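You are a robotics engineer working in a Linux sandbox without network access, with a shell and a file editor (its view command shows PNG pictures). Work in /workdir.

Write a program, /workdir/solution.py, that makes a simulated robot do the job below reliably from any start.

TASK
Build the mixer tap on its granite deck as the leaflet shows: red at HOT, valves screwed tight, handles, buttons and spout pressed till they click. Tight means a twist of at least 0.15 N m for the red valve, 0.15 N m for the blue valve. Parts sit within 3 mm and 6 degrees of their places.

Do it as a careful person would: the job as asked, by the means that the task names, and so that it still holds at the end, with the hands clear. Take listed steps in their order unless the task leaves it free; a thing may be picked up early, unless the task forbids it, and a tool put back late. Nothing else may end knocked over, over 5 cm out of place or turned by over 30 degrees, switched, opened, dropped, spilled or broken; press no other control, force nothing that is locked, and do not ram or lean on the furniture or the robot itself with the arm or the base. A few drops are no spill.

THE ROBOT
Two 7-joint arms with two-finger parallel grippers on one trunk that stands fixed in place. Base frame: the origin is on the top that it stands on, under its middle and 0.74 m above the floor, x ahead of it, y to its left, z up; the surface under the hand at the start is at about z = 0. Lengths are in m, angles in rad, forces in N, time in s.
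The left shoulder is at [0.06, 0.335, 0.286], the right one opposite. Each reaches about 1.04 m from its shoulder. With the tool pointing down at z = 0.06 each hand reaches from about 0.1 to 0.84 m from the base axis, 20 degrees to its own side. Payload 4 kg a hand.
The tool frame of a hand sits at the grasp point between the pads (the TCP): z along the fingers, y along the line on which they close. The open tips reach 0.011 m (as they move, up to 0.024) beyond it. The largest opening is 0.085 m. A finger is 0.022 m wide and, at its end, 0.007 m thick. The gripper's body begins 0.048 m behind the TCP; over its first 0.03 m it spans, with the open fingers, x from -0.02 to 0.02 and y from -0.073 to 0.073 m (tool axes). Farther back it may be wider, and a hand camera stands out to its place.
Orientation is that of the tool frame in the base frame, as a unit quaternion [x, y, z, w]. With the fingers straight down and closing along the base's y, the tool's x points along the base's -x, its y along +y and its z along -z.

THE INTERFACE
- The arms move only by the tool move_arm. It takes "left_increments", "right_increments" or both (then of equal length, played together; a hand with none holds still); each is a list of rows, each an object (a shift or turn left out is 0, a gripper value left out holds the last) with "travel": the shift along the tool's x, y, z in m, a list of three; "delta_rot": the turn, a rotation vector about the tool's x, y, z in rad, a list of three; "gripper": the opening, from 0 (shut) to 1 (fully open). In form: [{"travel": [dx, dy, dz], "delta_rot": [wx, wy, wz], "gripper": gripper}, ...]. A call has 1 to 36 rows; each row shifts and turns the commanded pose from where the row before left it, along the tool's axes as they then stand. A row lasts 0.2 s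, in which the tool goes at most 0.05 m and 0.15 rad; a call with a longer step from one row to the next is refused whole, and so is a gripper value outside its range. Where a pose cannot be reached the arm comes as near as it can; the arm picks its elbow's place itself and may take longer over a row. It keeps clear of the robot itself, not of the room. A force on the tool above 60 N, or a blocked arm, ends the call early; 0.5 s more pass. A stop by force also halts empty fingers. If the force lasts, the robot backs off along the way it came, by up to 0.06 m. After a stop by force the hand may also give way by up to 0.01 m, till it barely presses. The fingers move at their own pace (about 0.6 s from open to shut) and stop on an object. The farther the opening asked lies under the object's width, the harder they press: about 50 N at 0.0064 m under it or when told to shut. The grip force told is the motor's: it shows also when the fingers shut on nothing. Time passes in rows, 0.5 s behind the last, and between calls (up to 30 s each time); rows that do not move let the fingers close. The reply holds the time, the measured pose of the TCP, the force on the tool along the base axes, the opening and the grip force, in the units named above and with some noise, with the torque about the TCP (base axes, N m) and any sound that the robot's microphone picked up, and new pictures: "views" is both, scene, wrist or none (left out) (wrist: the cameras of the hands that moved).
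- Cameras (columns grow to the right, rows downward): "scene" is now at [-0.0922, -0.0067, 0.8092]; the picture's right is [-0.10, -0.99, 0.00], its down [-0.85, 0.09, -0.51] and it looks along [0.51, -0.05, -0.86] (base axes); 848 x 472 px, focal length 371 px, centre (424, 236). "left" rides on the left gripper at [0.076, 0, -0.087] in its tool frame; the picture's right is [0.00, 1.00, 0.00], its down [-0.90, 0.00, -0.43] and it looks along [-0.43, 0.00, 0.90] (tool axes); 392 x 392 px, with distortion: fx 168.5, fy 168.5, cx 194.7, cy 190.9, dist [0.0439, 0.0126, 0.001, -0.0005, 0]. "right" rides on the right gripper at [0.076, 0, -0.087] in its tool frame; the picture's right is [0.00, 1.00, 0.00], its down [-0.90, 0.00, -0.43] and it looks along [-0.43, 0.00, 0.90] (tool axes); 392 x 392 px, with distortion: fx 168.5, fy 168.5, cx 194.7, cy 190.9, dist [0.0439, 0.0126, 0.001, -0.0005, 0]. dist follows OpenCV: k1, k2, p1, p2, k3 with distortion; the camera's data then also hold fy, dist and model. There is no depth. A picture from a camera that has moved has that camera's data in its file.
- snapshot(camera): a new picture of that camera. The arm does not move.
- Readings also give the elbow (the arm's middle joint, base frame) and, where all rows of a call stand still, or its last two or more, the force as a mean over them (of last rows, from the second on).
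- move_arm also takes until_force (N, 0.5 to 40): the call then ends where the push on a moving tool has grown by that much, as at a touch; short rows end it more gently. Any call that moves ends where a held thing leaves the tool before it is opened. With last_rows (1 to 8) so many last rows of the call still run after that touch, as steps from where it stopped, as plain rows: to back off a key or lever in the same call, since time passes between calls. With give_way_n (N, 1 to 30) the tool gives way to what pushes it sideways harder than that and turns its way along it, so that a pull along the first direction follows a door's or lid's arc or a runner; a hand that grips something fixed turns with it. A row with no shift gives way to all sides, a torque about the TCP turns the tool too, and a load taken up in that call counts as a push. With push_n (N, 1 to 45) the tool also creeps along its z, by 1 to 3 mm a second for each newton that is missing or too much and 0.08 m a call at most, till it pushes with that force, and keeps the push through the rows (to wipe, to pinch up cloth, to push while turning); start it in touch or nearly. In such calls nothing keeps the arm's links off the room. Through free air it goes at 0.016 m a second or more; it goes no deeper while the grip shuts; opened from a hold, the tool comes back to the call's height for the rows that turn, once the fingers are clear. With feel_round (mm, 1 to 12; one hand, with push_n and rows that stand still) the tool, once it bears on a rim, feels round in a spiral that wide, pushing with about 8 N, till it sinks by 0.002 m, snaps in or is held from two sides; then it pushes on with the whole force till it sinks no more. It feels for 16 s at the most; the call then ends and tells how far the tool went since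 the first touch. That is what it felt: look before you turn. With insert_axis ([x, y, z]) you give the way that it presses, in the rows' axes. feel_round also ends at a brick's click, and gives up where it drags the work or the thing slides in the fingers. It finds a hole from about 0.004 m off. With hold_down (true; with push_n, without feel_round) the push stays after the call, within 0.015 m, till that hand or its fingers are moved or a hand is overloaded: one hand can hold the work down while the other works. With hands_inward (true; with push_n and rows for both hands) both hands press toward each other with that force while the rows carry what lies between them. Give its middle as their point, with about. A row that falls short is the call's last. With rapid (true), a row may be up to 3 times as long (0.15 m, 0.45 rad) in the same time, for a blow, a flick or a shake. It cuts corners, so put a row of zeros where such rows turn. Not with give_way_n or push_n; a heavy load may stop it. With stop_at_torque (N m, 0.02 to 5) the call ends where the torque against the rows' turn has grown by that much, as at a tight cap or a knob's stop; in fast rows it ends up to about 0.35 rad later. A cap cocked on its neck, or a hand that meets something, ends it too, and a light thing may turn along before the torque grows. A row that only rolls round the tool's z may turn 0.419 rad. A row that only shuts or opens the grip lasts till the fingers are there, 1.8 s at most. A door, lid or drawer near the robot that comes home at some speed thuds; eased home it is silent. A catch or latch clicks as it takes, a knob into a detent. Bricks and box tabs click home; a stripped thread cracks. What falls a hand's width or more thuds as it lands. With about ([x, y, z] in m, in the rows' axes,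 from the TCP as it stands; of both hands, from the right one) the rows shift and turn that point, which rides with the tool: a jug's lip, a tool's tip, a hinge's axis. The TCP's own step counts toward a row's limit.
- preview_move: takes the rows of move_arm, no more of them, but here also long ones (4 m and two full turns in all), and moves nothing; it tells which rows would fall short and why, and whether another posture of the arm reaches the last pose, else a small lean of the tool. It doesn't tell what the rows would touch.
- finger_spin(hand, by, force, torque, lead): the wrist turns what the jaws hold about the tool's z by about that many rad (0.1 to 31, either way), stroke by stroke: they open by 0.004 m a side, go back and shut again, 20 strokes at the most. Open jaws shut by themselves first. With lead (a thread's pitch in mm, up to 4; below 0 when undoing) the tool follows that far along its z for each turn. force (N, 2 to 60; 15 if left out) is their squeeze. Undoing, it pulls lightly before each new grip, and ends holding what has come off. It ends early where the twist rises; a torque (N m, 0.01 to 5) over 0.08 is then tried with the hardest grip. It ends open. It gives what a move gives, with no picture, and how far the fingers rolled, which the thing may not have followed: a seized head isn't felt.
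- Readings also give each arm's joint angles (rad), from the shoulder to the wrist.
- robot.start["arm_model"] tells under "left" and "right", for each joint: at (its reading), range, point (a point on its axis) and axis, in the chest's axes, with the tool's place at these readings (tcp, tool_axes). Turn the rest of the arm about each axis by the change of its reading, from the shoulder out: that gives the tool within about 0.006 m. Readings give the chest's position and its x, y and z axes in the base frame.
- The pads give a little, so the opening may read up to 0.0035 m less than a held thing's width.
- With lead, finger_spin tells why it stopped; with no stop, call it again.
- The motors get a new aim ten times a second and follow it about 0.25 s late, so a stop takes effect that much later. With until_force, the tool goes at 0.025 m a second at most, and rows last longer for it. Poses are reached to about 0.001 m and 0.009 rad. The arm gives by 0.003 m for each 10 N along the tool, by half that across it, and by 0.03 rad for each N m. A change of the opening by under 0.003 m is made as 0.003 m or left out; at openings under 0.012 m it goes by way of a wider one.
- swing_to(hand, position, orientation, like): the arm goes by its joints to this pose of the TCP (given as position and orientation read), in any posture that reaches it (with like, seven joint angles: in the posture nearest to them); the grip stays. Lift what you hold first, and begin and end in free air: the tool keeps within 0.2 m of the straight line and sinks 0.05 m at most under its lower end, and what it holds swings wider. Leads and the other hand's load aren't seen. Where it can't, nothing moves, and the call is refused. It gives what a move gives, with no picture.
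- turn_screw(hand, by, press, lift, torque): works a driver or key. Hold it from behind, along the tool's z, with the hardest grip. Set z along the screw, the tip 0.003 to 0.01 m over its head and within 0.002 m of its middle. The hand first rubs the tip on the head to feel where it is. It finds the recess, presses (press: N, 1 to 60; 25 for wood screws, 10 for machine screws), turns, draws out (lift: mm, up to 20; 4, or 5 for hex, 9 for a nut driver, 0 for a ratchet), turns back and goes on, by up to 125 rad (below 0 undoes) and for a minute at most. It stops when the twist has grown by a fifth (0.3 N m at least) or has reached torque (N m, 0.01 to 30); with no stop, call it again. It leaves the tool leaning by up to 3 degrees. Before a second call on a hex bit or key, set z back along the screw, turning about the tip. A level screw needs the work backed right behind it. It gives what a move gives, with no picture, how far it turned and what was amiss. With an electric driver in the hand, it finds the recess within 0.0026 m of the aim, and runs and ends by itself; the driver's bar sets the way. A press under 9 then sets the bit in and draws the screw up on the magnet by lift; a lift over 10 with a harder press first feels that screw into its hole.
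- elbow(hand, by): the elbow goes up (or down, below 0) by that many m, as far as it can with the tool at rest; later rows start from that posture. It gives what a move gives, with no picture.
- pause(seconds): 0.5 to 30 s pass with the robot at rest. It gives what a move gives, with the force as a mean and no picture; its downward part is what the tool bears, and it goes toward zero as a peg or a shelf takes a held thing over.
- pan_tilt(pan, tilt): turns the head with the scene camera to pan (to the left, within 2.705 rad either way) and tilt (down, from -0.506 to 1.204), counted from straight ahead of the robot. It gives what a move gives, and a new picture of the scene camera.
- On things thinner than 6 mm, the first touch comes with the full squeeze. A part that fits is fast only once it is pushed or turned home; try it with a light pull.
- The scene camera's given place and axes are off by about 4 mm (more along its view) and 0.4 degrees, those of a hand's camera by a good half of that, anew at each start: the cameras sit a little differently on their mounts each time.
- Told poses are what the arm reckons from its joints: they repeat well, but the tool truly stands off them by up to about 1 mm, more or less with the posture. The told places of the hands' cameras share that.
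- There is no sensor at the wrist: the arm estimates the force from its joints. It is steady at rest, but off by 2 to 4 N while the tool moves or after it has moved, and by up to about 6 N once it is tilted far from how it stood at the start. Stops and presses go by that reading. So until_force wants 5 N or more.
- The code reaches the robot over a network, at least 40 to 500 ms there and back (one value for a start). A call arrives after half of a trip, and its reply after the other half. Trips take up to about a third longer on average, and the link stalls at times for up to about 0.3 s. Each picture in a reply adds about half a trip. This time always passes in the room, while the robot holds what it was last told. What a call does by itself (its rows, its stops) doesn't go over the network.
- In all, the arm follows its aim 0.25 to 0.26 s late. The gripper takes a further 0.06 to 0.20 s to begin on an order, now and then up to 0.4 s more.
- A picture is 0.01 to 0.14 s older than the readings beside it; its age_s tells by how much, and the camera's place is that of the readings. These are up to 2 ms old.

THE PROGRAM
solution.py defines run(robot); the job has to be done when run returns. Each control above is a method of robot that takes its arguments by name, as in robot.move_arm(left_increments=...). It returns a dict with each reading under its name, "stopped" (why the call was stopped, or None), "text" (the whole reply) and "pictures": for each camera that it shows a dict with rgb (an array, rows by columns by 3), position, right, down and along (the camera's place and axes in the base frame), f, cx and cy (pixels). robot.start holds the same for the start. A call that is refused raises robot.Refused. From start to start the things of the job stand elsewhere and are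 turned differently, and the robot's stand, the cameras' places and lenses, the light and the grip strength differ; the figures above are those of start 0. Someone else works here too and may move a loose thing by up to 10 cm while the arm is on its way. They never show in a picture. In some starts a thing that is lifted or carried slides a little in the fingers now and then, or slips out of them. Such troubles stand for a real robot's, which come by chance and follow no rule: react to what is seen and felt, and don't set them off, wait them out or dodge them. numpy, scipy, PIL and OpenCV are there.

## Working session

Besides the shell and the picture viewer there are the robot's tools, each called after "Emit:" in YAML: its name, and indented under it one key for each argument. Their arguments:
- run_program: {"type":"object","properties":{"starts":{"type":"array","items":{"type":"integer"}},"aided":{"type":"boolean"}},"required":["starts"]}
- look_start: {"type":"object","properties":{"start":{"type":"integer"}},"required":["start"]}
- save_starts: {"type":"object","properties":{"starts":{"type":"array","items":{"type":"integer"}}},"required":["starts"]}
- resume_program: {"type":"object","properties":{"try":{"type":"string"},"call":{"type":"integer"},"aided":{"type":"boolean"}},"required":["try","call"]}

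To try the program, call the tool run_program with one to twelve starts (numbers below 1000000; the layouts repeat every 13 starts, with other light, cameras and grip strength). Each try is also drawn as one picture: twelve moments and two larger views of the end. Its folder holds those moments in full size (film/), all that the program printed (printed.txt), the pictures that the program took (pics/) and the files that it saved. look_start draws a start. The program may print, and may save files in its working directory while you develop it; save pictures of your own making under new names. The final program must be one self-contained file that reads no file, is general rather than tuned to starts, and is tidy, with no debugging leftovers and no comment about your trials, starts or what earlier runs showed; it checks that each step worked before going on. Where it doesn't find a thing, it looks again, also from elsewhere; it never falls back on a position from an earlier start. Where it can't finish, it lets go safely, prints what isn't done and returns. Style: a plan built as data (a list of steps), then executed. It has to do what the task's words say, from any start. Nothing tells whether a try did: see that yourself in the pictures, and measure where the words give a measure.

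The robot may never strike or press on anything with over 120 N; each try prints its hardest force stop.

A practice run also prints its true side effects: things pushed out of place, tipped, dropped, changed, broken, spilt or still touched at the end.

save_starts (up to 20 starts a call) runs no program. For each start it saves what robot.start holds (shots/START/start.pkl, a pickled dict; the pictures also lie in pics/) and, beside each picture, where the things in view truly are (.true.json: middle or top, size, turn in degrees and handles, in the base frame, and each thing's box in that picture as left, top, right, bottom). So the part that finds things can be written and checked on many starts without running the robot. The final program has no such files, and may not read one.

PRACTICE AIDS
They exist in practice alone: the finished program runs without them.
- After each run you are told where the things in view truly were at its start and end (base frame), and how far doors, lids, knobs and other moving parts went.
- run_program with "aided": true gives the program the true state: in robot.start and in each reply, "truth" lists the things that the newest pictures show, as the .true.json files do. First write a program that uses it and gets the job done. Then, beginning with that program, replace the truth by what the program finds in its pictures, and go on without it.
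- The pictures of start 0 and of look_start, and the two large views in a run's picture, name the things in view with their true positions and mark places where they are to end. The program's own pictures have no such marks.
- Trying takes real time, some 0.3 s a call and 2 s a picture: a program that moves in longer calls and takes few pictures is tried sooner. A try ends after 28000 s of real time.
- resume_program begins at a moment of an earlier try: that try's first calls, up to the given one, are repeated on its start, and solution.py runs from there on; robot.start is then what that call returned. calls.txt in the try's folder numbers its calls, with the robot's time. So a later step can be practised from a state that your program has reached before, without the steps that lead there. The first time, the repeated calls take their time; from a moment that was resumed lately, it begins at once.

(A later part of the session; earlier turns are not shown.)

```bash
cd /workdir && cat dev/c3_hand.py dev/c9_run.py dev/spy.py
```

```text
# ----------------------------------------------------------------------------------------------
# A hand
# ----------------------------------------------------------------------------------------------

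FULL_WIDTH = 0.085
TOOL_LENGTH = 0.31  # from the wrist to the TCP
CAMERA_BEHIND = 0.076
ARM_STIFFNESS = 2000  # N / m
REACH = (0.255, 0.705)  # from the shoulder to the wrist, with the elbow clear of its stops
ROLL_RANGE = 2.5  # how far the hand may roll either way from looking at its own shoulder
LEANS = sorted(np.arange(-0.8, 0.81, 0.02), key=abs)
PARK_POSTURE = [-0.5, 0.25, 0.0, 1.35, 0.0, 1.55, 1.57]
STILL = {"travel": [0, 0, 0]}


def tip_depth(width):
    """How far the fingertips reach beyond the TCP at an opening."""
    return np.sqrt(0.05715 ** 2 - (width / 2 - 0.0049) ** 2) - 0.0317


def hand_outline(width):
    """Discs that cover the hand from below, in its tool frame: x, y, z, radius."""
    tip, side = tip_depth(width), width / 2
    finger = [(x, side + 0.0035, tip, 0.004) for x in (-0.007, 0.007)]
    finger += [(x, side + 0.006, tip - 0.015, 0.006) for x in (-0.005, 0.005)]
    finger += [(0, side + 0.013, tip - 0.032, 0.013), (0, 0.035 + side / 2, -0.02, 0.015),
               (0, 0.047 + side / 4, -0.04, 0.016)]
    body = [(0, 0, -0.048, 0.025), (0, 0, -0.078, 0.046), (0.085, 0, -0.08, 0.02), (0.04, 0, -0.13, 0.06),
            (0, 0, -0.25, 0.07)]
    return np.vstack([finger, np.multiply(finger, (1, -1, 1, 1)), body])


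def gaps(tool, outline, columns):
    """How far each disc of an outline lies beside, and how far over, each upright column."""
    discs = carry_columns(tool, outline)[:, None]
    return norm(discs[..., :2] - columns[:, :2], axis=2) - discs[..., 3] - columns[:, 3], discs[..., 2] - columns[:, 2]


def clearance(tool, outline, columns):
    return np.maximum(*gaps(tool, outline, columns)).min()


def lifted_clear(tool, outline, columns, margin=0.012):
    beside, over = gaps(tool, outline, columns)
    return shifted(tool, np.max(margin - over, where=beside < margin, initial=0) * UP)


def between(start, goal, share):
    change = inverse(start) @ goal
    return start @ pose(change[:3, 3] * share, turn_of(change) * share)


def rows_along(way, step, turn=0.14):
    rows = []
    for start, goal in zip(way, way[1:]):
        change = inverse(start) @ goal
        shift, spin = change[:3, 3], turn_of(change)
        count = int(np.ceil(max(norm(shift) / step, norm(spin) / turn) - 1e-4))
        rows += [{"travel": (shift @ pose(turn=spin * i / count)[:3, :3] / count).tolist(),
                  "delta_rot": (spin / count).tolist()} for i in range(count)]
    return rows


class Hand:
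    """An arm: its last readings, the pose that it was last sent to (`aim`) and its camera."""

    def __init__(self, robot, side):
        self.robot, self.side = robot, side
        self.sign = 1 if side == "left" else -1
        self.shoulder = np.add(robot.start["chest position"], robot.start["arm_model"][side]["point"][1])
        self.heard = ""
        self.read(robot.start)
        self.aim = self.tool
        self.mount = inverse(self.tool) @ camera_frame(robot.start["pictures"][side])
        self.calibrated = False

    def read(self, reply):
        turn = Rotation.from_quat(reply[f"{self.side}_orientation"]).as_rotvec()
        self.tool = pose(reply[f"{self.side}_position"], turn)
        self.width = reply[f"{self.side}_grip_width"]
        self.heard += str(reply.get("heard", ""))
        self.reply = reply

    def control(self, name, **arguments):
        """Run one of the robot's own controls, after which the aim is wherever the tool stands."""
        self.read(getattr(self.robot, name)(hand=self.side, **arguments))
        self.aim = self.tool
        return self.reply

    def play(self, rows, views="none", **options):
        """Run rows. Tells whether they ran to their end."""
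        while rows:
            batch, rows = rows[:36], rows[36:]
            self.read(self.robot.move_arm(**{f"{self.side}_increments": batch},
                                          views="none" if rows else views, **options))
            if self.reply["stopped"]:
                break
        off = inverse(self.aim) @ self.tool
        self.aim = between(self.aim, self.tool, 0.3 if norm(turn_of(off)) < 0.03 else 1)
        if self.reply["stopped"] or norm(off[:3, 3]) > 0.003:
            self.aim[:3, 3] = self.tool[:3, 3]
        return not self.reply["stopped"]

    def move(self, *goals, width=None, step=0.045, still=0, **options):
        rows = rows_along([self.aim, *goals], step)
        rows += [STILL] * (still if rows else max(still, 1))
        if width is not None:
            rows[0] = {**rows[0], "gripper": float(np.clip(width / FULL_WIDTH, 0, 1))}
        self.aim = (self.aim, *goals)[-1]
        return self.play(rows, **options)

    def grip(self, width, **options):
        return self.play([{"gripper": float(np.clip(width / FULL_WIDTH, 0, 1))}], **options)

    def steer(self, goal, **options):
        """Go a short way to `goal`, making up for how far the tool stands off its aim."""
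        return self.move(shifted(goal, self.aim[:3, 3] - self.tool[:3, 3]), **options)

    def rise(self, by, **options):
        return self.move(shifted(self.aim, by * UP), step=0.015, **options)

    def push(self, force, rows=15, **options):
        """Press straight down with a force."""
        return self.play([STILL] * rows, push_n=force, insert_axis=(-self.tool[2, :3]).tolist(), **options)

    def bear(self, force):
        """Go slowly down on what the hand touches until it pushes back with a force."""
        return self.move(shifted(self.aim, -(force / ARM_STIFFNESS + 0.004) * UP), step=0.002, until_force=force)

    def view(self):
        if self.side not in self.reply["pictures"]:
            self.move(views="wrist")
        return View(self.reply["pictures"][self.side], self.tool @ self.mount, self.tool)

    def look(self, *goals, **options):
        self.move(*goals, still=1, views="wrist", **options)
        return self.view()

    def bearing(self, point):
        x, y, _ = self.shoulder - point
        return np.arctan2(y, x)

    def roll(self, tool):
        """How far the hand is rolled from looking at its own shoulder."""
        return wrap(yaw_of(tool) - self.bearing(carry(tool, (0, 0, -TOOL_LENGTH))))

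    def present_roll(self):
        by_joint = -self.sign * self.reply[f"{self.side}_joint angles"][6]
        return by_joint + wrap(self.roll(self.aim) - by_joint)

    def reaches(self, tool):
        return REACH[0] <= norm(carry(tool, (0, 0, -TOOL_LENGTH)) - self.shoulder) <= REACH[1]

    def manages(self, tool):
        return self.reaches(tool) and abs(self.roll(tool)) < ROLL_RANGE

    def in_reach(self, tool):
        """The pose, leant to or from the shoulder as far as the arm needs to reach it."""
        axis = unit(np.cross(UP, self.shoulder - tool[:3, 3]))
        leant = (pose(tool[:3, 3], lean * axis) @ shifted(tool, -tool[:3, 3]) for lean in LEANS)
        return next(filter(self.reaches, leant), tool)

    def route(self, goal, outline, columns, start=None):
        """Up, across just clear of the columns and down to `goal`, rolling the way that the wrist allows."""
        rolls = self.present_roll() if start is None else self.roll(start), self.roll(goal)
        start = self.aim if start is None else start
        way = [start, goal]
        if abs(rolls[1] - rolls[0]) > 1 or norm((goal - start)[:3, 3]) > 0.1:
            middle = (start[:3, 3] + goal[:3, 3]) / 2
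            way.insert(1, tool_down(middle, self.bearing(middle) + np.mean(rolls)))
        for height in np.arange(0.05, 0.45, 0.01):
            across = [self.in_reach(raised_to(point, max(point[2, 3], height))) for point in way]
            passed = (between(a, b, share) for a, b in zip(across, across[1:]) for share in np.linspace(0, 1, 12))
            if all(clearance(tool, outline, columns) > 0.011 for tool in passed):
                break
        return across + [goal]

    def can_follow(self, way):
        rows = rows_along([self.aim, *way], 2.0, 3.0) or [STILL]
        try:
            return "fall short" not in self.robot.preview_move(**{f"{self.side}_increments": rows})["text"]
        except self.robot.Refused:
            return False

    def park(self):
        rest = tool_down((0.42, 0.54 * self.sign, 0.40), self.sign * (np.pi / 2 + 0.5))
        self.move(self.in_reach(raised_to(self.aim, max(self.aim[2, 3], 0.38))))
        self.control("swing_to", position=rest[:3, 3].tolist(),
                     orientation=Rotation.from_matrix(rest[:3, :3]).as_quat().tolist(), like=PARK_POSTURE)
        self.aim = rest


def note(*a):
    SPY.note(*a)


def mm(x):
    return np.round(np.asarray(x) * 1000, 1)


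def show(frame):
    return f"{mm(frame[:3, 3])} r{mm(turn_of(frame))}"


def truth_note(job, kind, frame):
    T = [t for t in SPY.last.get('truth') or [] if t['name'].endswith(kind.name)]
    if not T:
        return ''
    mid = carry(frame, (0.042 if kind is SPOUT else 0, 0, kind.height / 2))
    t = min(T, key=lambda t: norm(np.array(t['centre']) - mid))
    return f"TRUE {mm((np.array(t['centre']) - mid) @ frame[:3, :3])} yaw {round(np.degrees(wrap(np.radians(t['yaw'] - 90) - yaw_of(frame), np.pi / 2)))} tilt {t['tilt']}"


NAMES = {k: v for k, v in globals().items() if isinstance(v, Kind)}
NAMES.update({f'step{i}': s for i, s in enumerate(PLAN)})


class Saver(pickle.Pickler):
    def persistent_id(self, o):
        if isinstance(o, Spy):
            return 'robot'
        if isinstance(o, dict) and 'pictures' in o and 'text' in o:
            return 'reply'
        if isinstance(o, (Kind, Step)):
            return next(k for k, v in NAMES.items() if v is o)
        if isinstance(o, (Job, Hand, Part, Load)) and False:
            return None


def flat(job):
    d = dict(job.__dict__)
    d['hands'] = [dict(h.__dict__) for h in job.hands]
    d['hand'] = None if job.hand is None else job.hand.side
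    d['loose'] = [dict(p.__dict__) for p in job.loose]
    return d


def state_key(r):
    return np.array(list(r['left_position']) + list(r['right_position']) + [r['t'] * 1e-3])


def save_state(job):
    os.makedirs('/workdir/state', exist_ok=True)
    name = f'/workdir/state/{os.path.basename(os.getcwd())}_{SPY.n}'
    np.save(name + '.npy', state_key(SPY.last))
    with open(name + '.pkl', 'wb') as f:
        Saver(f).dump((SPY.n, flat(job)))
    note('SAVED at call', SPY.n)


def load_state(robot):
    key = state_key(robot.start)
    name = min(glob.glob('/workdir/state/*.npy'), key=lambda f: norm(np.load(f) - key))
    u = pickle.Unpickler(open(name[:-4] + '.pkl', 'rb'))
    u.persistent_load = lambda k: robot if k == 'robot' else robot.start if k == 'reply' else NAMES[k]
    robot.n, d = u.load()
    print('resumed', name, norm(np.load(name) - key))
    job = Job.__new__(Job)
    job.__dict__.update(Job(robot).__dict__ if robot.start.get('pictures', {}).keys() >= {'left', 'right'} else {})
    job.__dict__.update(d)
    job.hands = []
    for h in d['hands']:
        hand = Hand.__new__(Hand)
        hand.__dict__.update(h)
        hand.read(robot.start)
        job.hands.append(hand)
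    job.hand = next((h for h in job.hands if h.side == d['hand']), None)
    job.loose = [Part(**p) for p in d['loose']]
    return job


def run(robot):
    global SPY
    robot = SPY = Spy(robot)
    try:
        if robot.start['t'] > 0:
            job = load_state(robot)
        else:
            job = Job(robot)
            for hand in job.hands:
                hand.park()
            job.prepare()
        if 'experiment' in globals():
            return experiment(job)
        for step in PLAN[len(job.done):UNTIL]:
            save_state(job)
            robot.tag = step.kind.name
            note('=====', step)
            job.carry_out(step)
        save_state(job)
        job.use(None)
    except Exception:
        note(traceback.format_exc())
        print(traceback.format_exc()[-300:])
    finally:
        robot.dump()


# ================================ development only ================================
import pickle, os, glob, time, traceback
np.set_printoptions(precision=1, suppress=True, linewidth=200)
SKIP = ('hardest press', 'stops so far', 'left_', 'right_', 't:', 'chest', 'head pan', 'left joints', 'right joints', 'truth')


class Spy:
    def __init__(self, robot):
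        self._robot, self.start, self.Refused = robot, robot.start, robot.Refused
        self.log, self.n, self.tag, self.last = [], 0, '', dict(robot.start)
        self.trace = open('trace.txt', 'w')

    def note(self, *a):
        print(*a, file=self.trace, flush=True)

    def __getattr__(self, name):
        f = getattr(self._robot, name)

        def call(**kw):
            r = f(**kw)
            self.n += 1
            if name == 'preview_move':
                if 'every row' not in r['text']:
                    self.note('preview', r['text'][:150])
                return r
            self.last.update(r)
            h = kw.get('hand') or ('left' if 'left_increments' in kw else 'right')
            rows = kw.get(h + '_increments', [])
            opts = {k: v for k, v in kw.items() if not k.endswith('increments') and k not in ('hand', 'views', 'like', 'position', 'orientation', 'insert_axis', 'lead', 'by')}
            g = [round(x['gripper'] * 85, 1) for x in rows if 'gripper' in x]
            L = self.last
            R = Rotation.from_quat(L[h + '_orientation']).as_matrix()
            extra = [l for l in r['text'].split('\n') if l.strip() and not l.startswith(SKIP)]
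            extra = [e.split('; the commanded pose')[0].replace('the force on the tool changed by as much as was asked', 'FORCE')[:140] for e in extra]
            self.note(self.n, L['t'], h[0].upper(), name if name != 'move_arm' else len(rows), opts or '', g or '', np.array(L[h + '_position']) * 1000,
                      'yaw', round(np.degrees(yaw_of(R)), 1), 'tilt', R[:2, 2] * 1000, 'F', L[h + '_ft_force'], 'T', L[h + '_wrist_torque'], 'w', L[h + '_grip_width'], L[h + '_finger_force'],
                      'J7', round(L[h + '_joint angles'][6], 1), f'pic{len(self.log)}' if r.get('pictures') else '', '\n      >> ' + ' | '.join(extra) if extra else '')
            for cam, pic in (r.get('pictures') or {}).items():
                self.log.append(dict(tag=self.tag, cam=cam, pic=pic, n=self.n, read={k: v for k, v in self.last.items() if k not in ('pictures', 'arm_model', 'text')}))
            return r
        return call

    def dump(self):
        pickle.dump(self.log, open('log.pkl', 'wb'))
```

```bash
cd /workdir && cat dev/c1_vision.py
```

```text
import itertools
from dataclasses import dataclass

import cv2
import numpy as np
from scipy.ndimage import gaussian_filter1d
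from scipy.optimize import least_squares
from scipy.signal import fftconvolve
from scipy.spatial.transform import Rotation

# ----------------------------------------------------------------------------------------------
# Poses: 4 x 4 matrices, lengths in m
# ----------------------------------------------------------------------------------------------

UP = np.array([0.0, 0.0, 1.0])
DOWNWARD = np.diag([-1.0, 1.0, -1.0, 1.0])


def pose(position=(0, 0, 0), turn=(0, 0, 0)):
    matrix = np.eye(4)
    matrix[:3, :3] = Rotation.from_rotvec(turn).as_matrix()
    matrix[:3, 3] = position
    return matrix


def upright(position, yaw=0.0):
    return pose(position, yaw * UP)


def tool_down(position, yaw):
    """The tool with its fingers down and its camera looking along the heading `yaw`."""
    return upright(position, yaw) @ DOWNWARD


def shifted(frame, shift):
    return pose(shift) @ frame


def raised_to(frame, z):
    return shifted(frame, (z - frame[2, 3]) * UP)


def carry(frame, points):
    return np.asarray(points) @ frame[:3, :3].T + frame[:3, 3]


def turn_of(frame):
    return Rotation.from_matrix(frame[:3, :3]).as_rotvec()


def yaw_of(frame):
    return np.arctan2(-frame[0, 1], frame[1, 1])


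def wrap(angle, period=2 * np.pi):
    return (angle + period / 2) % period - period / 2


def heading(angle):
    return np.stack([np.cos(angle), np.sin(angle), 0 * angle], -1)


def unit(vectors):
    return vectors / np.maximum(norm(vectors, axis=-1, keepdims=True), 1e-12)


inverse = np.linalg.inv
norm = np.linalg.norm

# ----------------------------------------------------------------------------------------------
# Pictures
# ----------------------------------------------------------------------------------------------

GREY = np.array([1, 1, 1]) / 3
BRASS = np.array([0.45, 0.25, -0.8])
RED = np.array([1.0, -1.0, 0.0])
BLUE = np.array([-1.0, 0.0, 1.0])
CLEAR_BELOW = 0.12  # the gripper shows farther than this under the optical axis of a hand's camera


def camera_frame(picture):
    frame = pose(picture["position"])
    axes = np.stack([picture["right"], picture["down"], picture["along"]], 1)
    frame[:3, :3] = Rotation.from_matrix(axes).as_matrix()
    return frame


class View:
    """A picture, the pose of its camera and, for a hand's camera, that of the tool."""

    def __init__(self, picture, frame, tool=None, clear_below=CLEAR_BELOW):
        self.picture, self.frame, self.tool, self.clear_below = picture, frame, tool, clear_below
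        self.eye = frame[:3, 3]
        self.rgb = np.asarray(picture["rgb"], np.float32)

    def with_mount(self, mount):
        return View(self.picture, self.tool @ mount, self.tool)

    def moved(self, change):
        return View(self.picture, change @ self.frame, change @ self.tool)

    def whole(self):
        """The view with what lies between and beside the fingers."""
        return View(self.picture, self.frame, self.tool, 0.7)

    def project(self, points):
        lens = self.picture
        local = (points - self.eye) @ self.frame[:3, :3]
        depth = np.maximum(local[..., 2], 1e-3)
        x, y = local[..., 0] / depth, local[..., 1] / depth
        k1, k2, p1, p2, k3 = lens.get("dist", np.zeros(5))
        r2 = np.minimum(x * x + y * y, 4.0)
        gain = 1 + r2 * (k1 + r2 * (k2 + r2 * k3))
        across = x * gain + 2 * p1 * x * y + p2 * (r2 + 2 * x * x)
        down = y * gain + p1 * (r2 + 2 * y * y) + 2 * p2 * x * y
        return np.stack([lens["f"] * across + lens["cx"], lens.get("fy", lens["f"]) * down + lens["cy"]], -1)

    def sample(self, points):
        """The colours at a 2-d array of points, and whether each point is in sight."""
        pixels = self.project(points).astype(np.float32)
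        column, row = pixels[..., 0], pixels[..., 1]
        rows, columns = self.rgb.shape[:2]
        if self.tool is not None:
            rows = min(rows, self.picture["cy"] + self.clear_below * self.picture["f"])
        seen = (column > 2) & (column < columns - 3) & (row > 2) & (row < rows - 3)
        return cv2.remap(self.rgb, column, row, cv2.INTER_CUBIC, borderMode=cv2.BORDER_REPLICATE), seen


def grid(frame, half_x, half_y, step):
    """Points on the x-y plane of a frame; rows run along x."""
    xs, ys = (step * np.arange(-round(half / step), round(half / step) + 1) for half in (half_x, half_y))
    x, y = np.meshgrid(xs, ys, indexing="ij")
    return carry(frame, np.stack([x, y, 0 * x], -1))


def blur(image, sigma):
    return cv2.GaussianBlur(image, (0, 0), sigma)


# ----------------------------------------------------------------------------------------------
# Fitting a shape's edges to pictures
# ----------------------------------------------------------------------------------------------

@dataclass
class Edge:
    """Points of an edge in the part's frame and the way across it.

    Where a wall of height `wall` hangs under the edge and faces the camera, the wall's foot is what is seen.
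    `tint` is the mix of colours that rises across the edge; without it any change of colour counts.
    """
    points: np.ndarray
    across: np.ndarray
    tint: np.ndarray = None
    wall: float = 0.0

    def seen_from(self, eye):
        """The points, the way across, and the normals of the planes of sight through the edge."""
        facing = np.sum(self.across * (eye - self.points), -1, keepdims=True) > 0
        points = self.points - facing * self.wall * UP
        normals = np.cross(np.cross(self.across, UP), points - eye)
        return points, self.across, normals / np.sum(normals * self.across, -1, keepdims=True)


@dataclass
class Tube:
    """Points on the middle line of a tube; its two outlines are what is seen."""
    points: np.ndarray
    radius: float
    tint: np.ndarray = None

    def seen_from(self, eye):
        along = unit(np.gradient(self.points, axis=0))
        side = np.cross(along, eye - self.points)
        lift = self.radius / norm(side, axis=-1, keepdims=True)
        side = unit(side)
        toward, side = np.cross(side, along) * lift, side * np.sqrt(np.maximum(1 - lift ** 2, 0))
        across = np.concatenate([toward + side, toward - side], -2)
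        return np.vstack([self.points] * 2) + self.radius * across, across, across


def circle(radius, z=0.0, tint=None, wall=0.0, y=0.0):
    across = heading(np.linspace(0, 2 * np.pi, 48, endpoint=False))
    return Edge(across * radius + (0, y, z), across, tint, wall)


def repeated(points, across, count):
    """An edge made of `count` copies of a piece, turned evenly about z."""
    turns = [upright((0, 0, 0), 2 * np.pi * i / count) for i in range(count)]
    return Edge(*(np.vstack([carry(turn, piece) for turn in turns]) for piece in (points, across)))


def measure_edge(view, frame, edge, reach):
    """How far the strongest change in the picture lies across an edge of a part at `frame`.

    Gives those gaps, how they follow a small move of the frame, and the number of points in sight.
    """
    points, across, normals = edge.seen_from(carry(inverse(frame), view.eye))
    step = 1e-4
    offsets = step * np.arange(-round(reach / step) - 6, round(reach / step) + 7)
    colours, seen = view.sample(carry(frame, points[:, None] + across[:, None] * offsets[:, None]))
    slope = gaussian_filter1d(colours, 3, axis=1, order=1, mode="nearest")[:, 6:-6] * 10
    strength = norm(slope, axis=2) / np.sqrt(3) if edge.tint is None else np.maximum(slope @ edge.tint, 0)
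    best, seen = strength.argmax(1), seen.all(1)
    found = seen & (best > 0) & (best < strength.shape[1] - 1) & (strength.max(1) > 2.0)
    return offsets[6:-6][best[found]], np.hstack([normals, np.cross(points, normals)])[found], seen.sum()


@dataclass
class Fit:
    frame: np.ndarray
    support: float  # share of the edges' points in sight that lie on an edge in the pictures
    sigma: np.ndarray


def fit_edges(views, frame, edges, spread, reaches=(0.002, 0.0012, 0.0008)):
    """Move `frame` so that the edges lie on those in the views.

    `spread` is how far off it may be: x, y, z and the turns about them, in its own axes.
    """
    spread = np.maximum(np.asarray(spread, float), 1e-7)
    spread = np.concatenate([spread, np.full(len(edges), 2e-4)])  # blur makes each edge seem to swell
    state = np.zeros(len(spread))
    for reach in reaches:
        for _ in range(2):
            current = frame @ pose(state[:3], state[3:6])
            slopes, gaps, total = [np.zeros((0, len(spread)))], [np.zeros(0)], 0
            for view in views:
                for index, edge in enumerate(edges):
                    gap, slope, in_sight = measure_edge(view, current, edge, reach)
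                    total += in_sight
                    swell = np.zeros((len(gap), len(edges)))
                    swell[:, index] = 1
                    slopes.append(np.hstack([slope, swell]))
                    gaps.append(gap - state[6 + index])
            slope, gap = np.vstack(slopes), np.concatenate(gaps)
            change = np.zeros(len(spread))
            for scale in (reach, reach / 2, 3e-4, 2.5e-4, 2.5e-4):
                weight = 1 / (1 + ((gap - slope @ change) / scale) ** 2) / 6e-4 ** 2
                normal = slope.T @ (slope * weight[:, None]) + np.diag(spread ** -2)
                change = np.linalg.solve(normal, slope.T @ (gap * weight) - state / spread ** 2)
            state += change
    support = np.sum(abs(gap - slope @ change) < 4e-4) / max(total, 30)
    return Fit(frame @ pose(state[:3], state[3:6]), support, np.sqrt(np.diag(inverse(normal)))[:6])


def ring_scores(views, frame, half, edges, step=0.00075):
    """Places on the x-y plane of `frame`, and how well level edges fit the views there (up to 1)."""
    scores = 0
    for edge in edges:
        points = grid(shifted(frame, edge.points[0, 2] * UP), *half, step)
        fields, sights = zip(*(edge_field(view, points, edge.tint) for view in views))
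        field = np.sum(fields, 0) / np.maximum(np.sum(sights, 0), min(len(views), 1.5))
        cells = np.round(edge.points[:, :2] / step).astype(int)
        size = abs(cells).max()
        kernel = np.zeros((2 * size + 1, 2 * size + 1), complex)
        np.add.at(kernel, tuple((size - cells).T), (edge.across @ (1, -1j, 0)) ** (2 if edge.tint is None else 1))
        scores = scores + fftconvolve(field, kernel, "same").real / len(cells) / len(edges)
    return grid(frame, *half, step), scores


def edge_scores(views, frames, edge, slack):
    """For each of a stack of frames: how clearly the views show an edge there, within `slack` (up to 1)."""
    turns, places = frames[:, :3, :3], frames[:, None, :3, 3]
    total = count = 0
    for view in views:
        eyes = (view.eye - places) @ turns
        points, across, _ = edge.seen_from(eyes)
        along = unit(np.cross(across, eyes - points))
        around = [(points + slack * way) @ turns.transpose(0, 2, 1) + places for way in (across, along, -across, -along)]
        colours, seen = map(np.array, zip(*map(view.sample, around)))
        shades, seen = np.sqrt(np.maximum(colours, 0)), seen.all(0)
        over, beside = np.mean((shades[:2] - shades[2:]) ** 2, -1)
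        total += np.sum(seen * (over - beside) / (over + beside + 0.3), 1)
        count += seen.sum(1)
    return total / np.maximum(count, min(len(views), 2) * seen.shape[1])


def best_turn(views, frame, edge, period, slack=0.0012):
    """The frame turned about its z so that the edge fits the views best, and how well it does."""
    yaws = np.arange(0, period, slack / norm(edge.points[:, :2], axis=1).max())
    frames = np.array([frame @ upright((0, 0, 0), yaw) for yaw in yaws])
    scores = edge_scores(views, frames, edge, slack)
    return frames[scores.argmax()], scores.max()


def edge_field(view, points, tint):
    """The way across the edges at a grid of points, as complex numbers that are long where an edge is clear."""
    colours, seen = view.sample(points)
    shades = blur(np.sqrt(np.maximum(colours, 0)), 0.8)
    if tint is None:
        slope = np.gradient(shades, axis=0) + 1j * np.gradient(shades, axis=1)
        return seen * np.mean(slope ** 2, 2) / (np.mean(abs(slope) ** 2, 2) + 0.1 ** 2), seen
    slope = np.gradient(shades @ tint, axis=0) + 1j * np.gradient(shades @ tint, axis=1)
    return seen * slope / np.hypot(abs(slope), 0.15), seen


def peaks(points, scores, count, apart=0.012):
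    """The best places, each with its score."""
    scores = scores.copy()
    for _ in range(count):
        best = np.unravel_index(scores.argmax(), scores.shape)
        yield points[best], scores[best]
        scores[norm(points - points[best], axis=-1) < apart] = -1


# ----------------------------------------------------------------------------------------------
# The deck. Its frame lies on the granite under the middle stub: x to the labels, y to COLD.
# ----------------------------------------------------------------------------------------------

DECK_TOP = 0.073
DECK_HALF = (0.08, 0.14)
SOCKETS = {"hot": -0.09, "middle": 0.0, "cold": 0.09}
GRAIN_STEP = 0.0006


def grain(view, deck):
    """The granite's speckle as a view shows it, from above; NaN where it is out of sight."""
    colours, seen = view.sample(grid(deck, *DECK_HALF, GRAIN_STEP))
    grey = np.log(np.maximum(colours.mean(2), 0) + 10)
    return np.where(seen, blur(grey, 1.2) - blur(grey, 5), np.nan).astype(np.float32)


def match_grain(first, second, reach, half=16, stride=18):
    """Pairs of points in the deck's frame at which two speckle pictures are alike."""
    pairs = []
    searched = np.pad(np.nan_to_num(second), reach)
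    for row in range(half, first.shape[0] - half, stride):
        for column in range(half, first.shape[1] - half, stride):
            window = np.s_[row - half:row + half + 1, column - half:column + half + 1]
            if np.isnan(first[window]).any() or np.isnan(second[window]).any():
                continue
            around = searched[row - half:row + half + 2 * reach + 1, column - half:column + half + 2 * reach + 1]
            score = cv2.matchTemplate(around, first[window], cv2.TM_CCOEFF_NORMED)
            i, j = np.unravel_index(score.argmax(), score.shape)
            if score[i, j] > 0.7 and 0 < i < 2 * reach and 0 < j < 2 * reach:
                shift = (i - reach + vertex(*score[i - 1:i + 2, j]), j - reach + vertex(*score[i, j - 1:j + 2]))
                pairs.append([(row, column, 0), (row + shift[0], column + shift[1], 0)])
    middle = (first.shape[0] // 2, first.shape[1] // 2, 0)
    pairs = (np.reshape(pairs, (-1, 2, 3)) - middle) * GRAIN_STEP
    return pairs[:, 0], pairs[:, 1]


def vertex(before, peak, after):
    return 0.5 * (before - after) / min(before - 2 * peak + after, -1e-9)


def on_level(eye, rays, z):
    return eye + rays * ((z - eye[2]) / rays[:, 2])[:, None]


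def calibrate(views, mount, deck):
    """The camera's pose on the tool, and the deck's height, at which all views of the granite agree."""
    state = np.zeros(7)
    for reach in (16, 4, 3):
        level = shifted(deck, state[6] * UP)
        views = [view.with_mount(mount @ pose(state[:3], state[3:6])) for view in views]
        grains = [grain(view, level) for view in views]
        pairs = []
        for i, first in enumerate(views):
            for j, second in enumerate(views[:i]):
                here, there = match_grain(grains[i], grains[j], reach, stride=24)
                pairs.append([(view.tool, carry(inverse(view.frame) @ level, points))
                              for view, points in ((first, here), (second, there))])

        def misses(trial):
            camera = mount @ pose(trial[:3], trial[3:6])

            def hits(tool, rays):
                frame = tool @ camera
                return on_level(frame[:3, 3], rays @ frame[:3, :3].T, deck[2, 3] + trial[6])[:, :2]

            return np.concatenate([(hits(*a) - hits(*b)).ravel() for a, b in pairs] + [trial * 0.02]) * 1000

        state = least_squares(misses, state, loss="soft_l1", f_scale=0.2, x_scale=1e-3).x
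    left = abs(misses(state))
    if len(left) < 300 or np.median(left) > 0.4:
        return None
    return mount @ pose(state[:3], state[3:6]), shifted(deck, state[6] * UP)


def register(view, deck, speckle, within=0.006):
    """Where the deck stands in a view, from a guess that is about right; None if the speckle doesn't match."""
    for reach in (round(within / GRAIN_STEP), 3):
        known, seen = match_grain(speckle, grain(view, deck), reach)
        if len(known) < 8:
            return None
        eye = carry(inverse(deck), view.eye)

        def misses(trial):
            hits = on_level(eye, seen - eye, trial[2])
            return (carry(upright(trial[:3], trial[3]), known) - hits)[:, :2].ravel() * 1000

        start = np.append(np.median(seen - known, 0), 0)
        state = least_squares(misses, start, loss="cauchy", f_scale=0.25, x_scale=1e-3).x
        if np.sum(norm(misses(state).reshape(-1, 2), axis=1) < 0.6) < max(8, len(known) / 2):
            return None
        deck = deck @ upright(state[:3], state[3])
    return deck


def mosaic(views, deck):
    layers = np.ma.masked_invalid([grain(view, deck) for view in views])
    return np.ma.median(layers, axis=0).filled(np.nan).astype(np.float32)


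def socket_edges():
    sizes = [(0.0145, 0.0265, y) if y else (0.0125, 0.0495, y) for y in SOCKETS.values()]
    return [circle(radius, height, -BRASS, height, y) for radius, height, y in sizes]


def find_sockets(views, deck):
    """The deck's frame from the mouths of its outer sockets, looked for near where they should be."""
    mouths = []
    for y in (SOCKETS["hot"], SOCKETS["cold"]):
        rims = [circle(0.0145, 0.0265, -BRASS), circle(0.009, 0.0265, BRASS)]
        points, scores = ring_scores(views, deck @ pose((0, y, 0)), (0.045, 0.045), rims)
        mouths.append(next(peaks(points, scores, 1))[0])
    x, y, _ = mouths[1] - mouths[0]
    return upright(np.mean(mouths, 0), np.arctan2(-x, y))


def map_deck(views, deck):
    """The deck's frame, set on its brass sockets, and the granite's speckle in that frame."""
    deck = find_sockets(views, deck)
    speckle = mosaic(views, deck)
    found = [(view, register(view, deck, speckle)) for view in views]
    views = [view.moved(deck @ inverse(seen)) for view, seen in found if seen is not None]
    fit = fit_edges(views, deck, socket_edges(), (0.003, 0.003, 0, 0, 0, 0.03), (0.003, 0.002, 0.0012))
    return fit, mosaic(views, fit.frame)
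```

```bash
cd /workdir && cat dev/c2_parts.py dev/c1b_scene.py dev/c2b_stray.py
```

```text
# ----------------------------------------------------------------------------------------------
# The parts. A part's frame lies in the middle of its foot, with z up.
# ----------------------------------------------------------------------------------------------

MAT_TOP = 0.009
ARCH_RADIUS = 0.045
TUBE_RADIUS = 0.0105
SPOUT_LEAN = pose(turn=(0, 0.05, 0))  # its weight tips it so far in its stand
SPOUT_SPREAD = (0.008, 0.008, 0.001, 0.003, 0.005, 0.1)
SPIGOT = Tube(np.outer(np.linspace(0.003, 0.012, 16), UP), 0.0087, -BRASS)


@dataclass(eq=False)
class Kind:
    name: str
    bulk: list  # upright columns that contain it: x, y, top, radius
    stored: float  # height of its foot over the bench as it is laid out
    rings: list  # edges that look the same however it is turned
    width: float  # between the fingers
    tips: float  # height of the fingertips over its foot
    shoulder: tuple  # where the fingertips can press on it: their opening, and the height over its foot
    marks: Edge = None  # the edge that tells how it is turned
    symmetry: int = 0  # in how many turns it looks the same; 0 for a round part
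    grip_yaws: tuple = tuple(np.radians(np.arange(0, 360, 30)))  # the hand's headings on it
    tint: np.ndarray = None

    @property
    def edges(self):
        return self.rings + ([self.marks] if self.marks else [])

    @property
    def height(self):
        return max(column[2] for column in self.bulk)


@dataclass(eq=False)
class Part:
    kind: Kind
    frame: np.ndarray
    score: float = 0.0

    @property
    def columns(self):
        return carry_columns(self.frame, self.kind.bulk)


def carry_columns(frame, columns):
    columns = np.array(columns)
    return np.column_stack([carry(frame, columns[:, :3]), columns[:, 3]])


def ring(name, height, radius, top_radii, width, tips):
    rims = [circle(size, height) for size in top_radii]
    return Kind(name, [(0, 0, height, radius)], MAT_TOP, rims, width, tips, (2 * top_radii[0] + 0.003, height))


def valve(name, tint):
    return Kind(name, [(0, 0, 0.028, 0.0142), (0, 0, 0.056, 0.004)], 0.012, [circle(0.0107, 0.028, -tint)],
                0.0265, 0.015, (0.012, 0.028), grip_yaws=tuple(np.radians(np.arange(30, 360, 60))), tint=tint)


def button(name, tint):
    rim = circle(0.0105, 0.014, -tint - GREY)
    return Kind(name, [(0, 0, 0.016, 0.011)], 0.0108, [rim], 0.022, 0.0085, (0, 0.0155), tint=tint)


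def plate():
    hole = circle(0.015, 0.01, y=SOCKETS["cold"])
    return Kind("cover plate", [(0, y, 0.01, 0.03) for y in np.linspace(-0.1, 0.1, 9)], 0.017, [circle(0.0131, 0.01)],
                0.056, 0.001, (0.034, 0.01), repeated(hole.points, hole.across, 2), 2, (np.pi / 2, -np.pi / 2))


def handle():
    across = heading(np.linspace(-2.2, 2.2, 13))
    knobs = repeated(across * 0.0055 + (0.0238, 0, 0.028), across, 4)
    return Kind("cross handle", [(0, 0, 0.0335, 0.029)], MAT_TOP, [circle(0.006, 0.033), circle(0.0133, 0.033)],
                0.0365, 0.012, (0.013, 0.033), knobs, 4, tuple(np.radians([45, 135, 225, 315])))


def spout():
    """Its x runs from the stem to the outlet."""
    bend = np.linspace(0, np.pi, 36)
    arch = np.stack([ARCH_RADIUS * (1 - np.cos(bend)), 0 * bend, 0.104 + ARCH_RADIUS * np.sin(bend)], 1)
    line = np.vstack([np.outer(np.arange(0.042, 0.103, 0.004), UP), arch])
    bulk = [(x, 0, z + TUBE_RADIUS, TUBE_RADIUS) for x, _, z in arch[::4]] + [(0, 0, 0.032, 0.02)]
    return Kind("spout", bulk, 0.012, [], 2 * TUBE_RADIUS, 0.095, (0.024, 0.029), Tube(line, TUBE_RADIUS), 1, (0, np.pi))


PLATE, HANDLE, SPOUT = plate(), handle(), spout()
RED_VALVE, BLUE_VALVE = valve("red valve", RED), valve("blue valve", BLUE)
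RED_BUTTON, BLUE_BUTTON = button("red button", RED), button("blue button", BLUE)
ROSETTE = ring("rosette", 0.01, 0.026, (0.0153, 0.0235), 0.052, 0.0015)
SHROUD = ring("shroud", 0.03, 0.0205, (0.0045, 0.0145), 0.041, 0.002)
SLEEVE = ring("sleeve", 0.016, 0.0075, (0.004, 0.0075), 0.015, 0.003)
COLLAR = ring("collar", 0.03, 0.021, (0.0132, 0.0197), 0.041, 0.012)
BUSH = ring("bush", 0.01, 0.0185, (0.0134, 0.018), 0.0368, 0.0015)


def hue(views, frame, kind):
    """How much redder than blue (or the other way round, as its kind asks) the top of a coloured part is."""
    points = carry(frame, kind.rings[0].points * (0.7, 0.7, 1))[None]
    colours = np.vstack([colour[seen] for colour, seen in (view.whole().sample(points) for view in views)])
    warm = np.sum(colours[:, 0] - colours[:, 2]) / max(np.sum(colours) / 3, 1)
    return warm * np.sign(kind.tint[0])


def ring_guesses(views, area, half, kind):
    for point, score in peaks(*ring_scores(views, area, half, kind.rings), 6):
        frame = upright(point, yaw_of(area))
        if kind.marks:
            frame, marked = best_turn(views, frame, kind.marks, 2 * np.pi / kind.symmetry)
            score = (score + 2 * marked) / 2.2
        if kind.tint is None or hue(views, frame, kind) > 0:
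            yield Part(kind, frame, score)


def spout_guesses(views, area, half):
    """Tries the spout's outline all over the area, turned about the crest of its arch."""
    views = [view.whole() for view in views]
    crests = grid(area, *np.subtract(half, 0.02), 0.005).reshape(-1, 3)
    sketch = Tube(SPOUT.marks.points[3::4], TUBE_RADIUS)
    guesses = []
    for yaw in np.radians(np.arange(0, 360, 10)):
        frames = np.tile(upright((0, 0, 0), yaw) @ SPOUT_LEAN, (len(crests), 1, 1))
        frames[:, :3, 3] = crests - ARCH_RADIUS * heading(yaw)
        scores = edge_scores(views, frames, sketch, 0.004)
        guesses += [(score, upright(foot, yaw) @ SPOUT_LEAN) for foot, score in peaks(frames[:, :3, 3], scores, 4)]
    for _, frame in sorted(guesses, key=lambda guess: -guess[0])[:30]:
        frame = fit_edges(views, frame, SPOUT.edges, SPOUT_SPREAD, (0.005, 0.003, 0.0015, 0.001)).frame
        yield Part(SPOUT, frame, 1.3 * edge_scores(views, frame[None], SPOUT.marks, 0.0015)[0])


def find_spigot(view, frame):
    """The foot of a spout that hangs at about `frame`, from a side view of its brass spigot; None if not seen."""
    points = grid(frame @ pose((0, 0, 0.0065), (np.pi / 2, 0, 0)), 0.045, 0.035, 0.001)
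    colours, seen = view.sample(points)
    brass = seen * ramp((colours[..., 1] - colours[..., 2]) / (colours.sum(2) + 15), 0.1, 0.22)
    middle, _ = next(peaks(points, blur(cv2.blur(brass, (17, 19)) - cv2.blur(brass, (25, 27)), 1), 1))
    guess = shifted(frame, middle - carry(frame, (0, 0, 0.0065)))
    fit = fit_edges([view], guess, [SPIGOT], (0.003, 0, 0, 0, 0, 0))
    return fit.frame[:3, 3] if fit.support > 0.5 else None


def guess_parts(views, area, half, kinds, levels=(None,)):
    """Parts that may stand in an area: as they are laid out, or with their feet at the given levels."""
    guesses = []
    for kind in dict.fromkeys(kinds):
        for level in levels:
            plane = raised_to(area, kind.stored if level is None else level)
            guesses += spout_guesses(views, plane, half) if kind is SPOUT else ring_guesses(views, plane, half, kind)
    return guesses


def choose_parts(guesses, wanted, known):
    """The best guesses for the wanted kinds (a list, with repeats) that stand clear of each other and the known."""
    wanted, found = list(wanted), []
    for guess in sorted(guesses, key=lambda part: -part.score):
        if guess.score > 0.55 and guess.kind in wanted and not any(overlap(guess, part) for part in known + found):
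            wanted.remove(guess.kind)
            found.append(guess)
    return found


def overlap(first, second):
    a, b = (part.columns[-1:] if part.kind is SPOUT else part.columns for part in (first, second))
    return (norm(a[:, None, :2] - b[:, :2], axis=2) < 0.8 * (a[:, None, 3] + b[:, 3])).any()


# ----------------------------------------------------------------------------------------------
# The deck and the mats in the head's picture
# ----------------------------------------------------------------------------------------------

BENCH = pose((0.45, 0, 0))
BENCH_HALF = (0.5, 0.75)
BENCH_STEP = 0.003
MAT_HALF = (0.15, 0.10)


def ramp(values, low, high):
    return np.clip((values - low) / (high - low), 0, 1).astype(np.float32)


def from_above(view, z):
    points = grid(raised_to(BENCH, z), *BENCH_HALF, BENCH_STEP)
    colours, seen = view.sample(points)
    return points, np.maximum(colours, 0) + 5, seen


def box_mean(layer, yaw, middle, half):
    """For each place of a frame turned by `yaw`: the layer's mean over a box given in that frame."""
    size = norm(middle) + norm(half)
    local = grid(upright((0, 0, 0), -yaw), size, size, BENCH_STEP)[..., :2] - middle
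    box = (abs(local) <= half).all(2).astype(np.float32)
    return cv2.filter2D(layer, -1, box / box.sum(), borderType=cv2.BORDER_CONSTANT)


def best_frame(points, yaws, scores):
    turn, row, column = np.unravel_index(np.argmax(scores), np.shape(scores))
    return upright(points[row, column], yaws[turn]), scores[turn][row, column]


def find_deck(view):
    """Speckled grey stone with a red and a blue label along one side; None if there is none."""
    points, colours, seen = from_above(view, DECK_TOP)
    grey = colours.mean(2)
    shade = colours / grey[..., None]
    rough = blur(abs(np.log(grey) - blur(np.log(grey), 1.5)), 1.5)
    stone = seen * ramp(rough, 0.03, 0.07) * ramp(blur(shade[..., 0] - shade[..., 2], 1.5), 0.35, 0.2)
    red, blue = seen * ramp(shade @ RED, 0.25, 0.6), seen * ramp(shade @ BLUE, 0.2, 0.5)
    yaws = np.radians(np.arange(0, 360, 3))
    scores = [box_mean(stone, yaw, (0, 0), DECK_HALF)
              * np.sqrt(np.maximum(box_mean(red, yaw, (0.066, SOCKETS["hot"]), (0.009, 0.022))
                                   * box_mean(blue, yaw, (0.066, SOCKETS["cold"]), (0.009, 0.022)), 0))
              for yaw in yaws]
    deck, score = best_frame(points, yaws, scores)
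    return deck if score > 0.12 else None


def find_mats(view, deck):
    """The dark brown mats on the COLD and the HOT side of the deck; None unless both are seen."""
    points, colours, seen = from_above(view, MAT_TOP)
    grey = colours.mean(2)
    warm = (colours[..., 0] - colours[..., 2]) / grey
    local = carry(inverse(deck), points)
    near = seen & (abs(local[..., 0]) < 0.2) & (abs(local[..., 1]) < 0.45)
    wood = np.percentile(grey[near], 75)
    brown = seen * ramp(grey / wood, 0.9, 0.7) * ramp(blur(warm, 1) / np.percentile(warm[near], 75), 0.15, 0.4)
    yaws = yaw_of(deck) + np.radians(np.arange(-90, 90, 3))
    scores = np.array([box_mean(brown, yaw, (0, 0), MAT_HALF) - box_mean(brown, yaw, (0, 0), np.add(MAT_HALF, 0.03))
                       for yaw in yaws])
    sides = [(local[..., 1] * sign > 0.1) & (norm(local, axis=2) < 0.55) for sign in (1, -1)]
    found = [best_frame(points, yaws, scores * side) for side in sides]
    return [mat for mat, _ in found] if min(score for _, score in found) > 0.08 else None


# ----------------------------------------------------------------------------------------------
# Parts that have fallen or been moved: their looks, drawn in each pose that they may rest in,
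# are compared with what stands out in colour from the bench and the mats.
# ----------------------------------------------------------------------------------------------

PLAIN, YELLOW, REDDISH, BLUISH, CHROME = range(5)
SIGHT_LEVEL = 0.02


def lathe(profile, finish, frame=np.eye(4), sweep=2 * np.pi):
    """Points, normals and finish of the surface that a line of (radius, z), in mm, sweeps about the frame's z."""
    rows = []
    for start, end in zip(np.divide(profile, 1000), np.divide(profile[1:], 1000)):
        outward, upward = unit(end - start)[::-1] * (1, -1)
        for radius, z in np.linspace(start, end, int(norm(end - start) / 0.0008) + 2):
            around = heading(np.linspace(0, sweep, int(radius * sweep / 0.0008) + 2))
            normals = (around * outward + upward * UP) @ frame[:3, :3].T
            rows.append(np.column_stack([carry(frame, around * radius + z * UP), normals, 0 * normals[:, 0] + finish]))
    return np.vstack(rows)


def valve_looks(colour):
    return [lathe([(0, 0), (8.5, 0), (8.5, 8), (13.3, 8), (13.3, 22.5), (10.7, 22.5)], YELLOW),
            lathe([(10.7, 22.5), (10.7, 28), (3.8, 28)], colour), lathe([(3.8, 28), (3.8, 56), (0, 56)], YELLOW)]


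def button_looks(colour):
    return [lathe([(0, 0), (5, 0), (5, 5)], PLAIN), lathe([(5, 5), (10.7, 5), (10.7, 14), (8, 15.5), (0, 15.5)], colour)]


def handle_looks():
    spoke = [(3.3, 13), (3.3, 19), (5.5, 22), (5.5, 26), (3, 29), (0, 29)]
    return [lathe([(0, 20), (8.5, 20), (8.5, 0), (13.3, 0), (13.3, 33), (6, 33), (6, 28), (0, 28)], CHROME),
            *(lathe(spoke, CHROME, pose((0, 0, 0.028), heading(i * np.pi / 2) * np.pi / 2)) for i in range(4))]


def spout_looks():
    tube = heading(np.linspace(0, 2 * np.pi, 13))[:, :2] * TUBE_RADIUS + (ARCH_RADIUS, 0)
    return [lathe([(0, 0), (8.7, 0), (8.7, 19)], YELLOW),
            lathe([(8.7, 19), (17.5, 19), (17.5, 29), (14, 34), (10.5, 34), (10.5, 104)], CHROME),
            lathe(tube * 1000, CHROME, pose((ARCH_RADIUS, 0, 0.104), (np.pi / 2, 0, 0)), np.pi),
            lathe([(0, 83), (11.3, 83), (11.3, 104)], CHROME, pose((2 * ARCH_RADIUS, 0, 0)))]


def plate_looks():
    top = grid(pose((0, 0, 0.01)), 0.028, 0.122, 0.0008).reshape(-1, 3)
    top = top[np.all([np.hypot(top[:, 0], top[:, 1] - y) > 0.0145 for y in SOCKETS.values()], 0)]
    return [np.column_stack([face, np.tile([*UP, CHROME], (len(top), 1))]) for face in (top, top[:1] * (1, 1, 0) + 0 * top)]


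def rests(*tilts, spins=(0,)):
    """Turns that tilt a part by so many degrees toward all sides."""
    return [upright((0, 0, 0), yaw) @ pose(turn=(0, tilt, 0)) @ upright((0, 0, 0), spin)
            for tilt in np.radians(tilts) for spin in np.radians(spins)
            for yaw in np.linspace(0, 2 * np.pi, round(24 * np.sin(tilt)) or 1, endpoint=False)]


LOOKS = {
    PLATE: (plate_looks(), rests(0, spins=range(0, 180, 4))),
    RED_VALVE: (valve_looks(REDDISH), rests(0, 22, 70, 90, 110)),
    BLUE_VALVE: (valve_looks(BLUISH), rests(0, 22, 70, 90, 110)),
    RED_BUTTON: (button_looks(REDDISH), rests(0, 45, 90, 135, 180)),
    BLUE_BUTTON: (button_looks(BLUISH), rests(0, 45, 90, 135, 180)),
    ROSETTE: ([lathe([(15.3, 0), (26, 0), (26, 7), (23.5, 10), (15.3, 10), (15.3, 0)], CHROME)], rests(0, 15)),
    SHROUD: ([lathe([(15.3, 0), (20.5, 0), (20.5, 26), (14.5, 30), (4.5, 30), (4.5, 26), (15.3, 26), (15.3, 0)], CHROME)],
             rests(0, 20, 90, 160, 180)),
    SLEEVE: ([lathe([(4, 0), (7.5, 0), (7.5, 16), (4, 16), (4, 0)], PLAIN)], rests(0, 90)),
    HANDLE: (handle_looks(), rests(0, 15, 165, 180, spins=range(0, 90, 15)) + rests(72, spins=[45])),
    COLLAR: ([lathe([(13.2, 0), (24, 0), (24, 5), (20.5, 9), (20.5, 30), (13.2, 30), (13.2, 0)], CHROME)],
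             rests(0, 20, 90, 160, 180)),
    BUSH: ([lathe([(13.4, 0), (18.5, 0), (18.5, 10), (13.4, 10), (13.4, 0)], PLAIN)], rests(0, 20)),
    SPOUT: (spout_looks(), rests(93, spins=(90, -90))),
}
LOOKS = {kind: (np.vstack(pieces), turns) for kind, (pieces, turns) in LOOKS.items()}


def standing_out(view, points):
    """How far the colour at a grid of points is plain, yellow, reddish or bluish, and not that of wood."""
    def chroma(colours):
        red, green, blue = np.moveaxis(np.log(np.maximum(colours, 0) + 12), -1, 0)
        return red - blue, green - (red + blue) / 2

    colours, seen = view.sample(points)
    warm, green = chroma(colours)
    warm = warm - np.percentile(chroma(blur(view.rgb, 2)[20:210:4, ::4])[0], 70)
    hot, cold, red = ramp(warm, 0.15, 0.35), ramp(warm, -0.45, -0.7), ramp(green, -0.05, -0.2)
    return np.dstack([ramp(warm, -0.09, -0.19) - cold, hot * (1 - red), hot * red, cold]) * seen[..., None], seen


def drawing(surface, frame, sight, step):
    """What `standing_out` would give on a level grid for a part at `frame`, seen along `sight`."""
    points, normals, finish = carry(frame, surface[:, :3]), surface[:, 3:6] @ frame[:3, :3].T, surface[:, 6].astype(int)
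    mirrored = sight[2] - 2 * (normals @ sight) * normals[:, 2]
    colours = np.eye(5, 4, dtype=np.float32)[finish]
    colours[:, PLAIN] += (finish == CHROME) * ramp(mirrored, -0.3, 0.1)
    cells = np.round((points - points[:, 2:] * sight / sight[2])[:, :2] / step).astype(int)
    size = abs(cells).max(0) + round(0.008 / step)
    image = np.zeros((*(2 * size + 1), 4), np.float32)
    order = np.argsort(points[:, 2])
    image[tuple((cells[order] + size).T)] = colours[order]
    return blur(image, 0.0008 / step)


def shape_guesses(views, area, half, kind, levels, step, turns=None):
    """For each pose that a part may rest in: its best places in an area, scored up to 1."""
    surface, resting = LOOKS[kind]
    area = pose((*area[:2, 3], area[2, 3] + SIGHT_LEVEL))
    points = grid(area, *half, step)
    shown = [standing_out(view, points) for view in views]
    for turn, level in itertools.product(resting if turns is None else turns, levels):
        body = carry(turn, surface[:, :3])
        frame = shifted(turn, (*-body.mean(0)[:2], level - body[:, 2].min() - area[2, 3]))
        gain = full = 0
        for view, (layers, seen) in zip(views, shown):
            image = drawing(surface, frame, unit(area[:3, 3] - view.eye), step)
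            weights = 2 * image - blur(image, 0.004 / step)
            gain += sum(cv2.filter2D(layers[..., i], -1, weights[..., i], borderType=cv2.BORDER_CONSTANT)
                        for i in range(4) if image[..., i].any())
            gain -= seen * np.sum(weights * image) / 2
            full += np.sum(weights * image) / 2
        for point, score in peaks(points, gain, 3, 0.03):
            yield score, Part(kind, shifted(frame, point), score / full)
```

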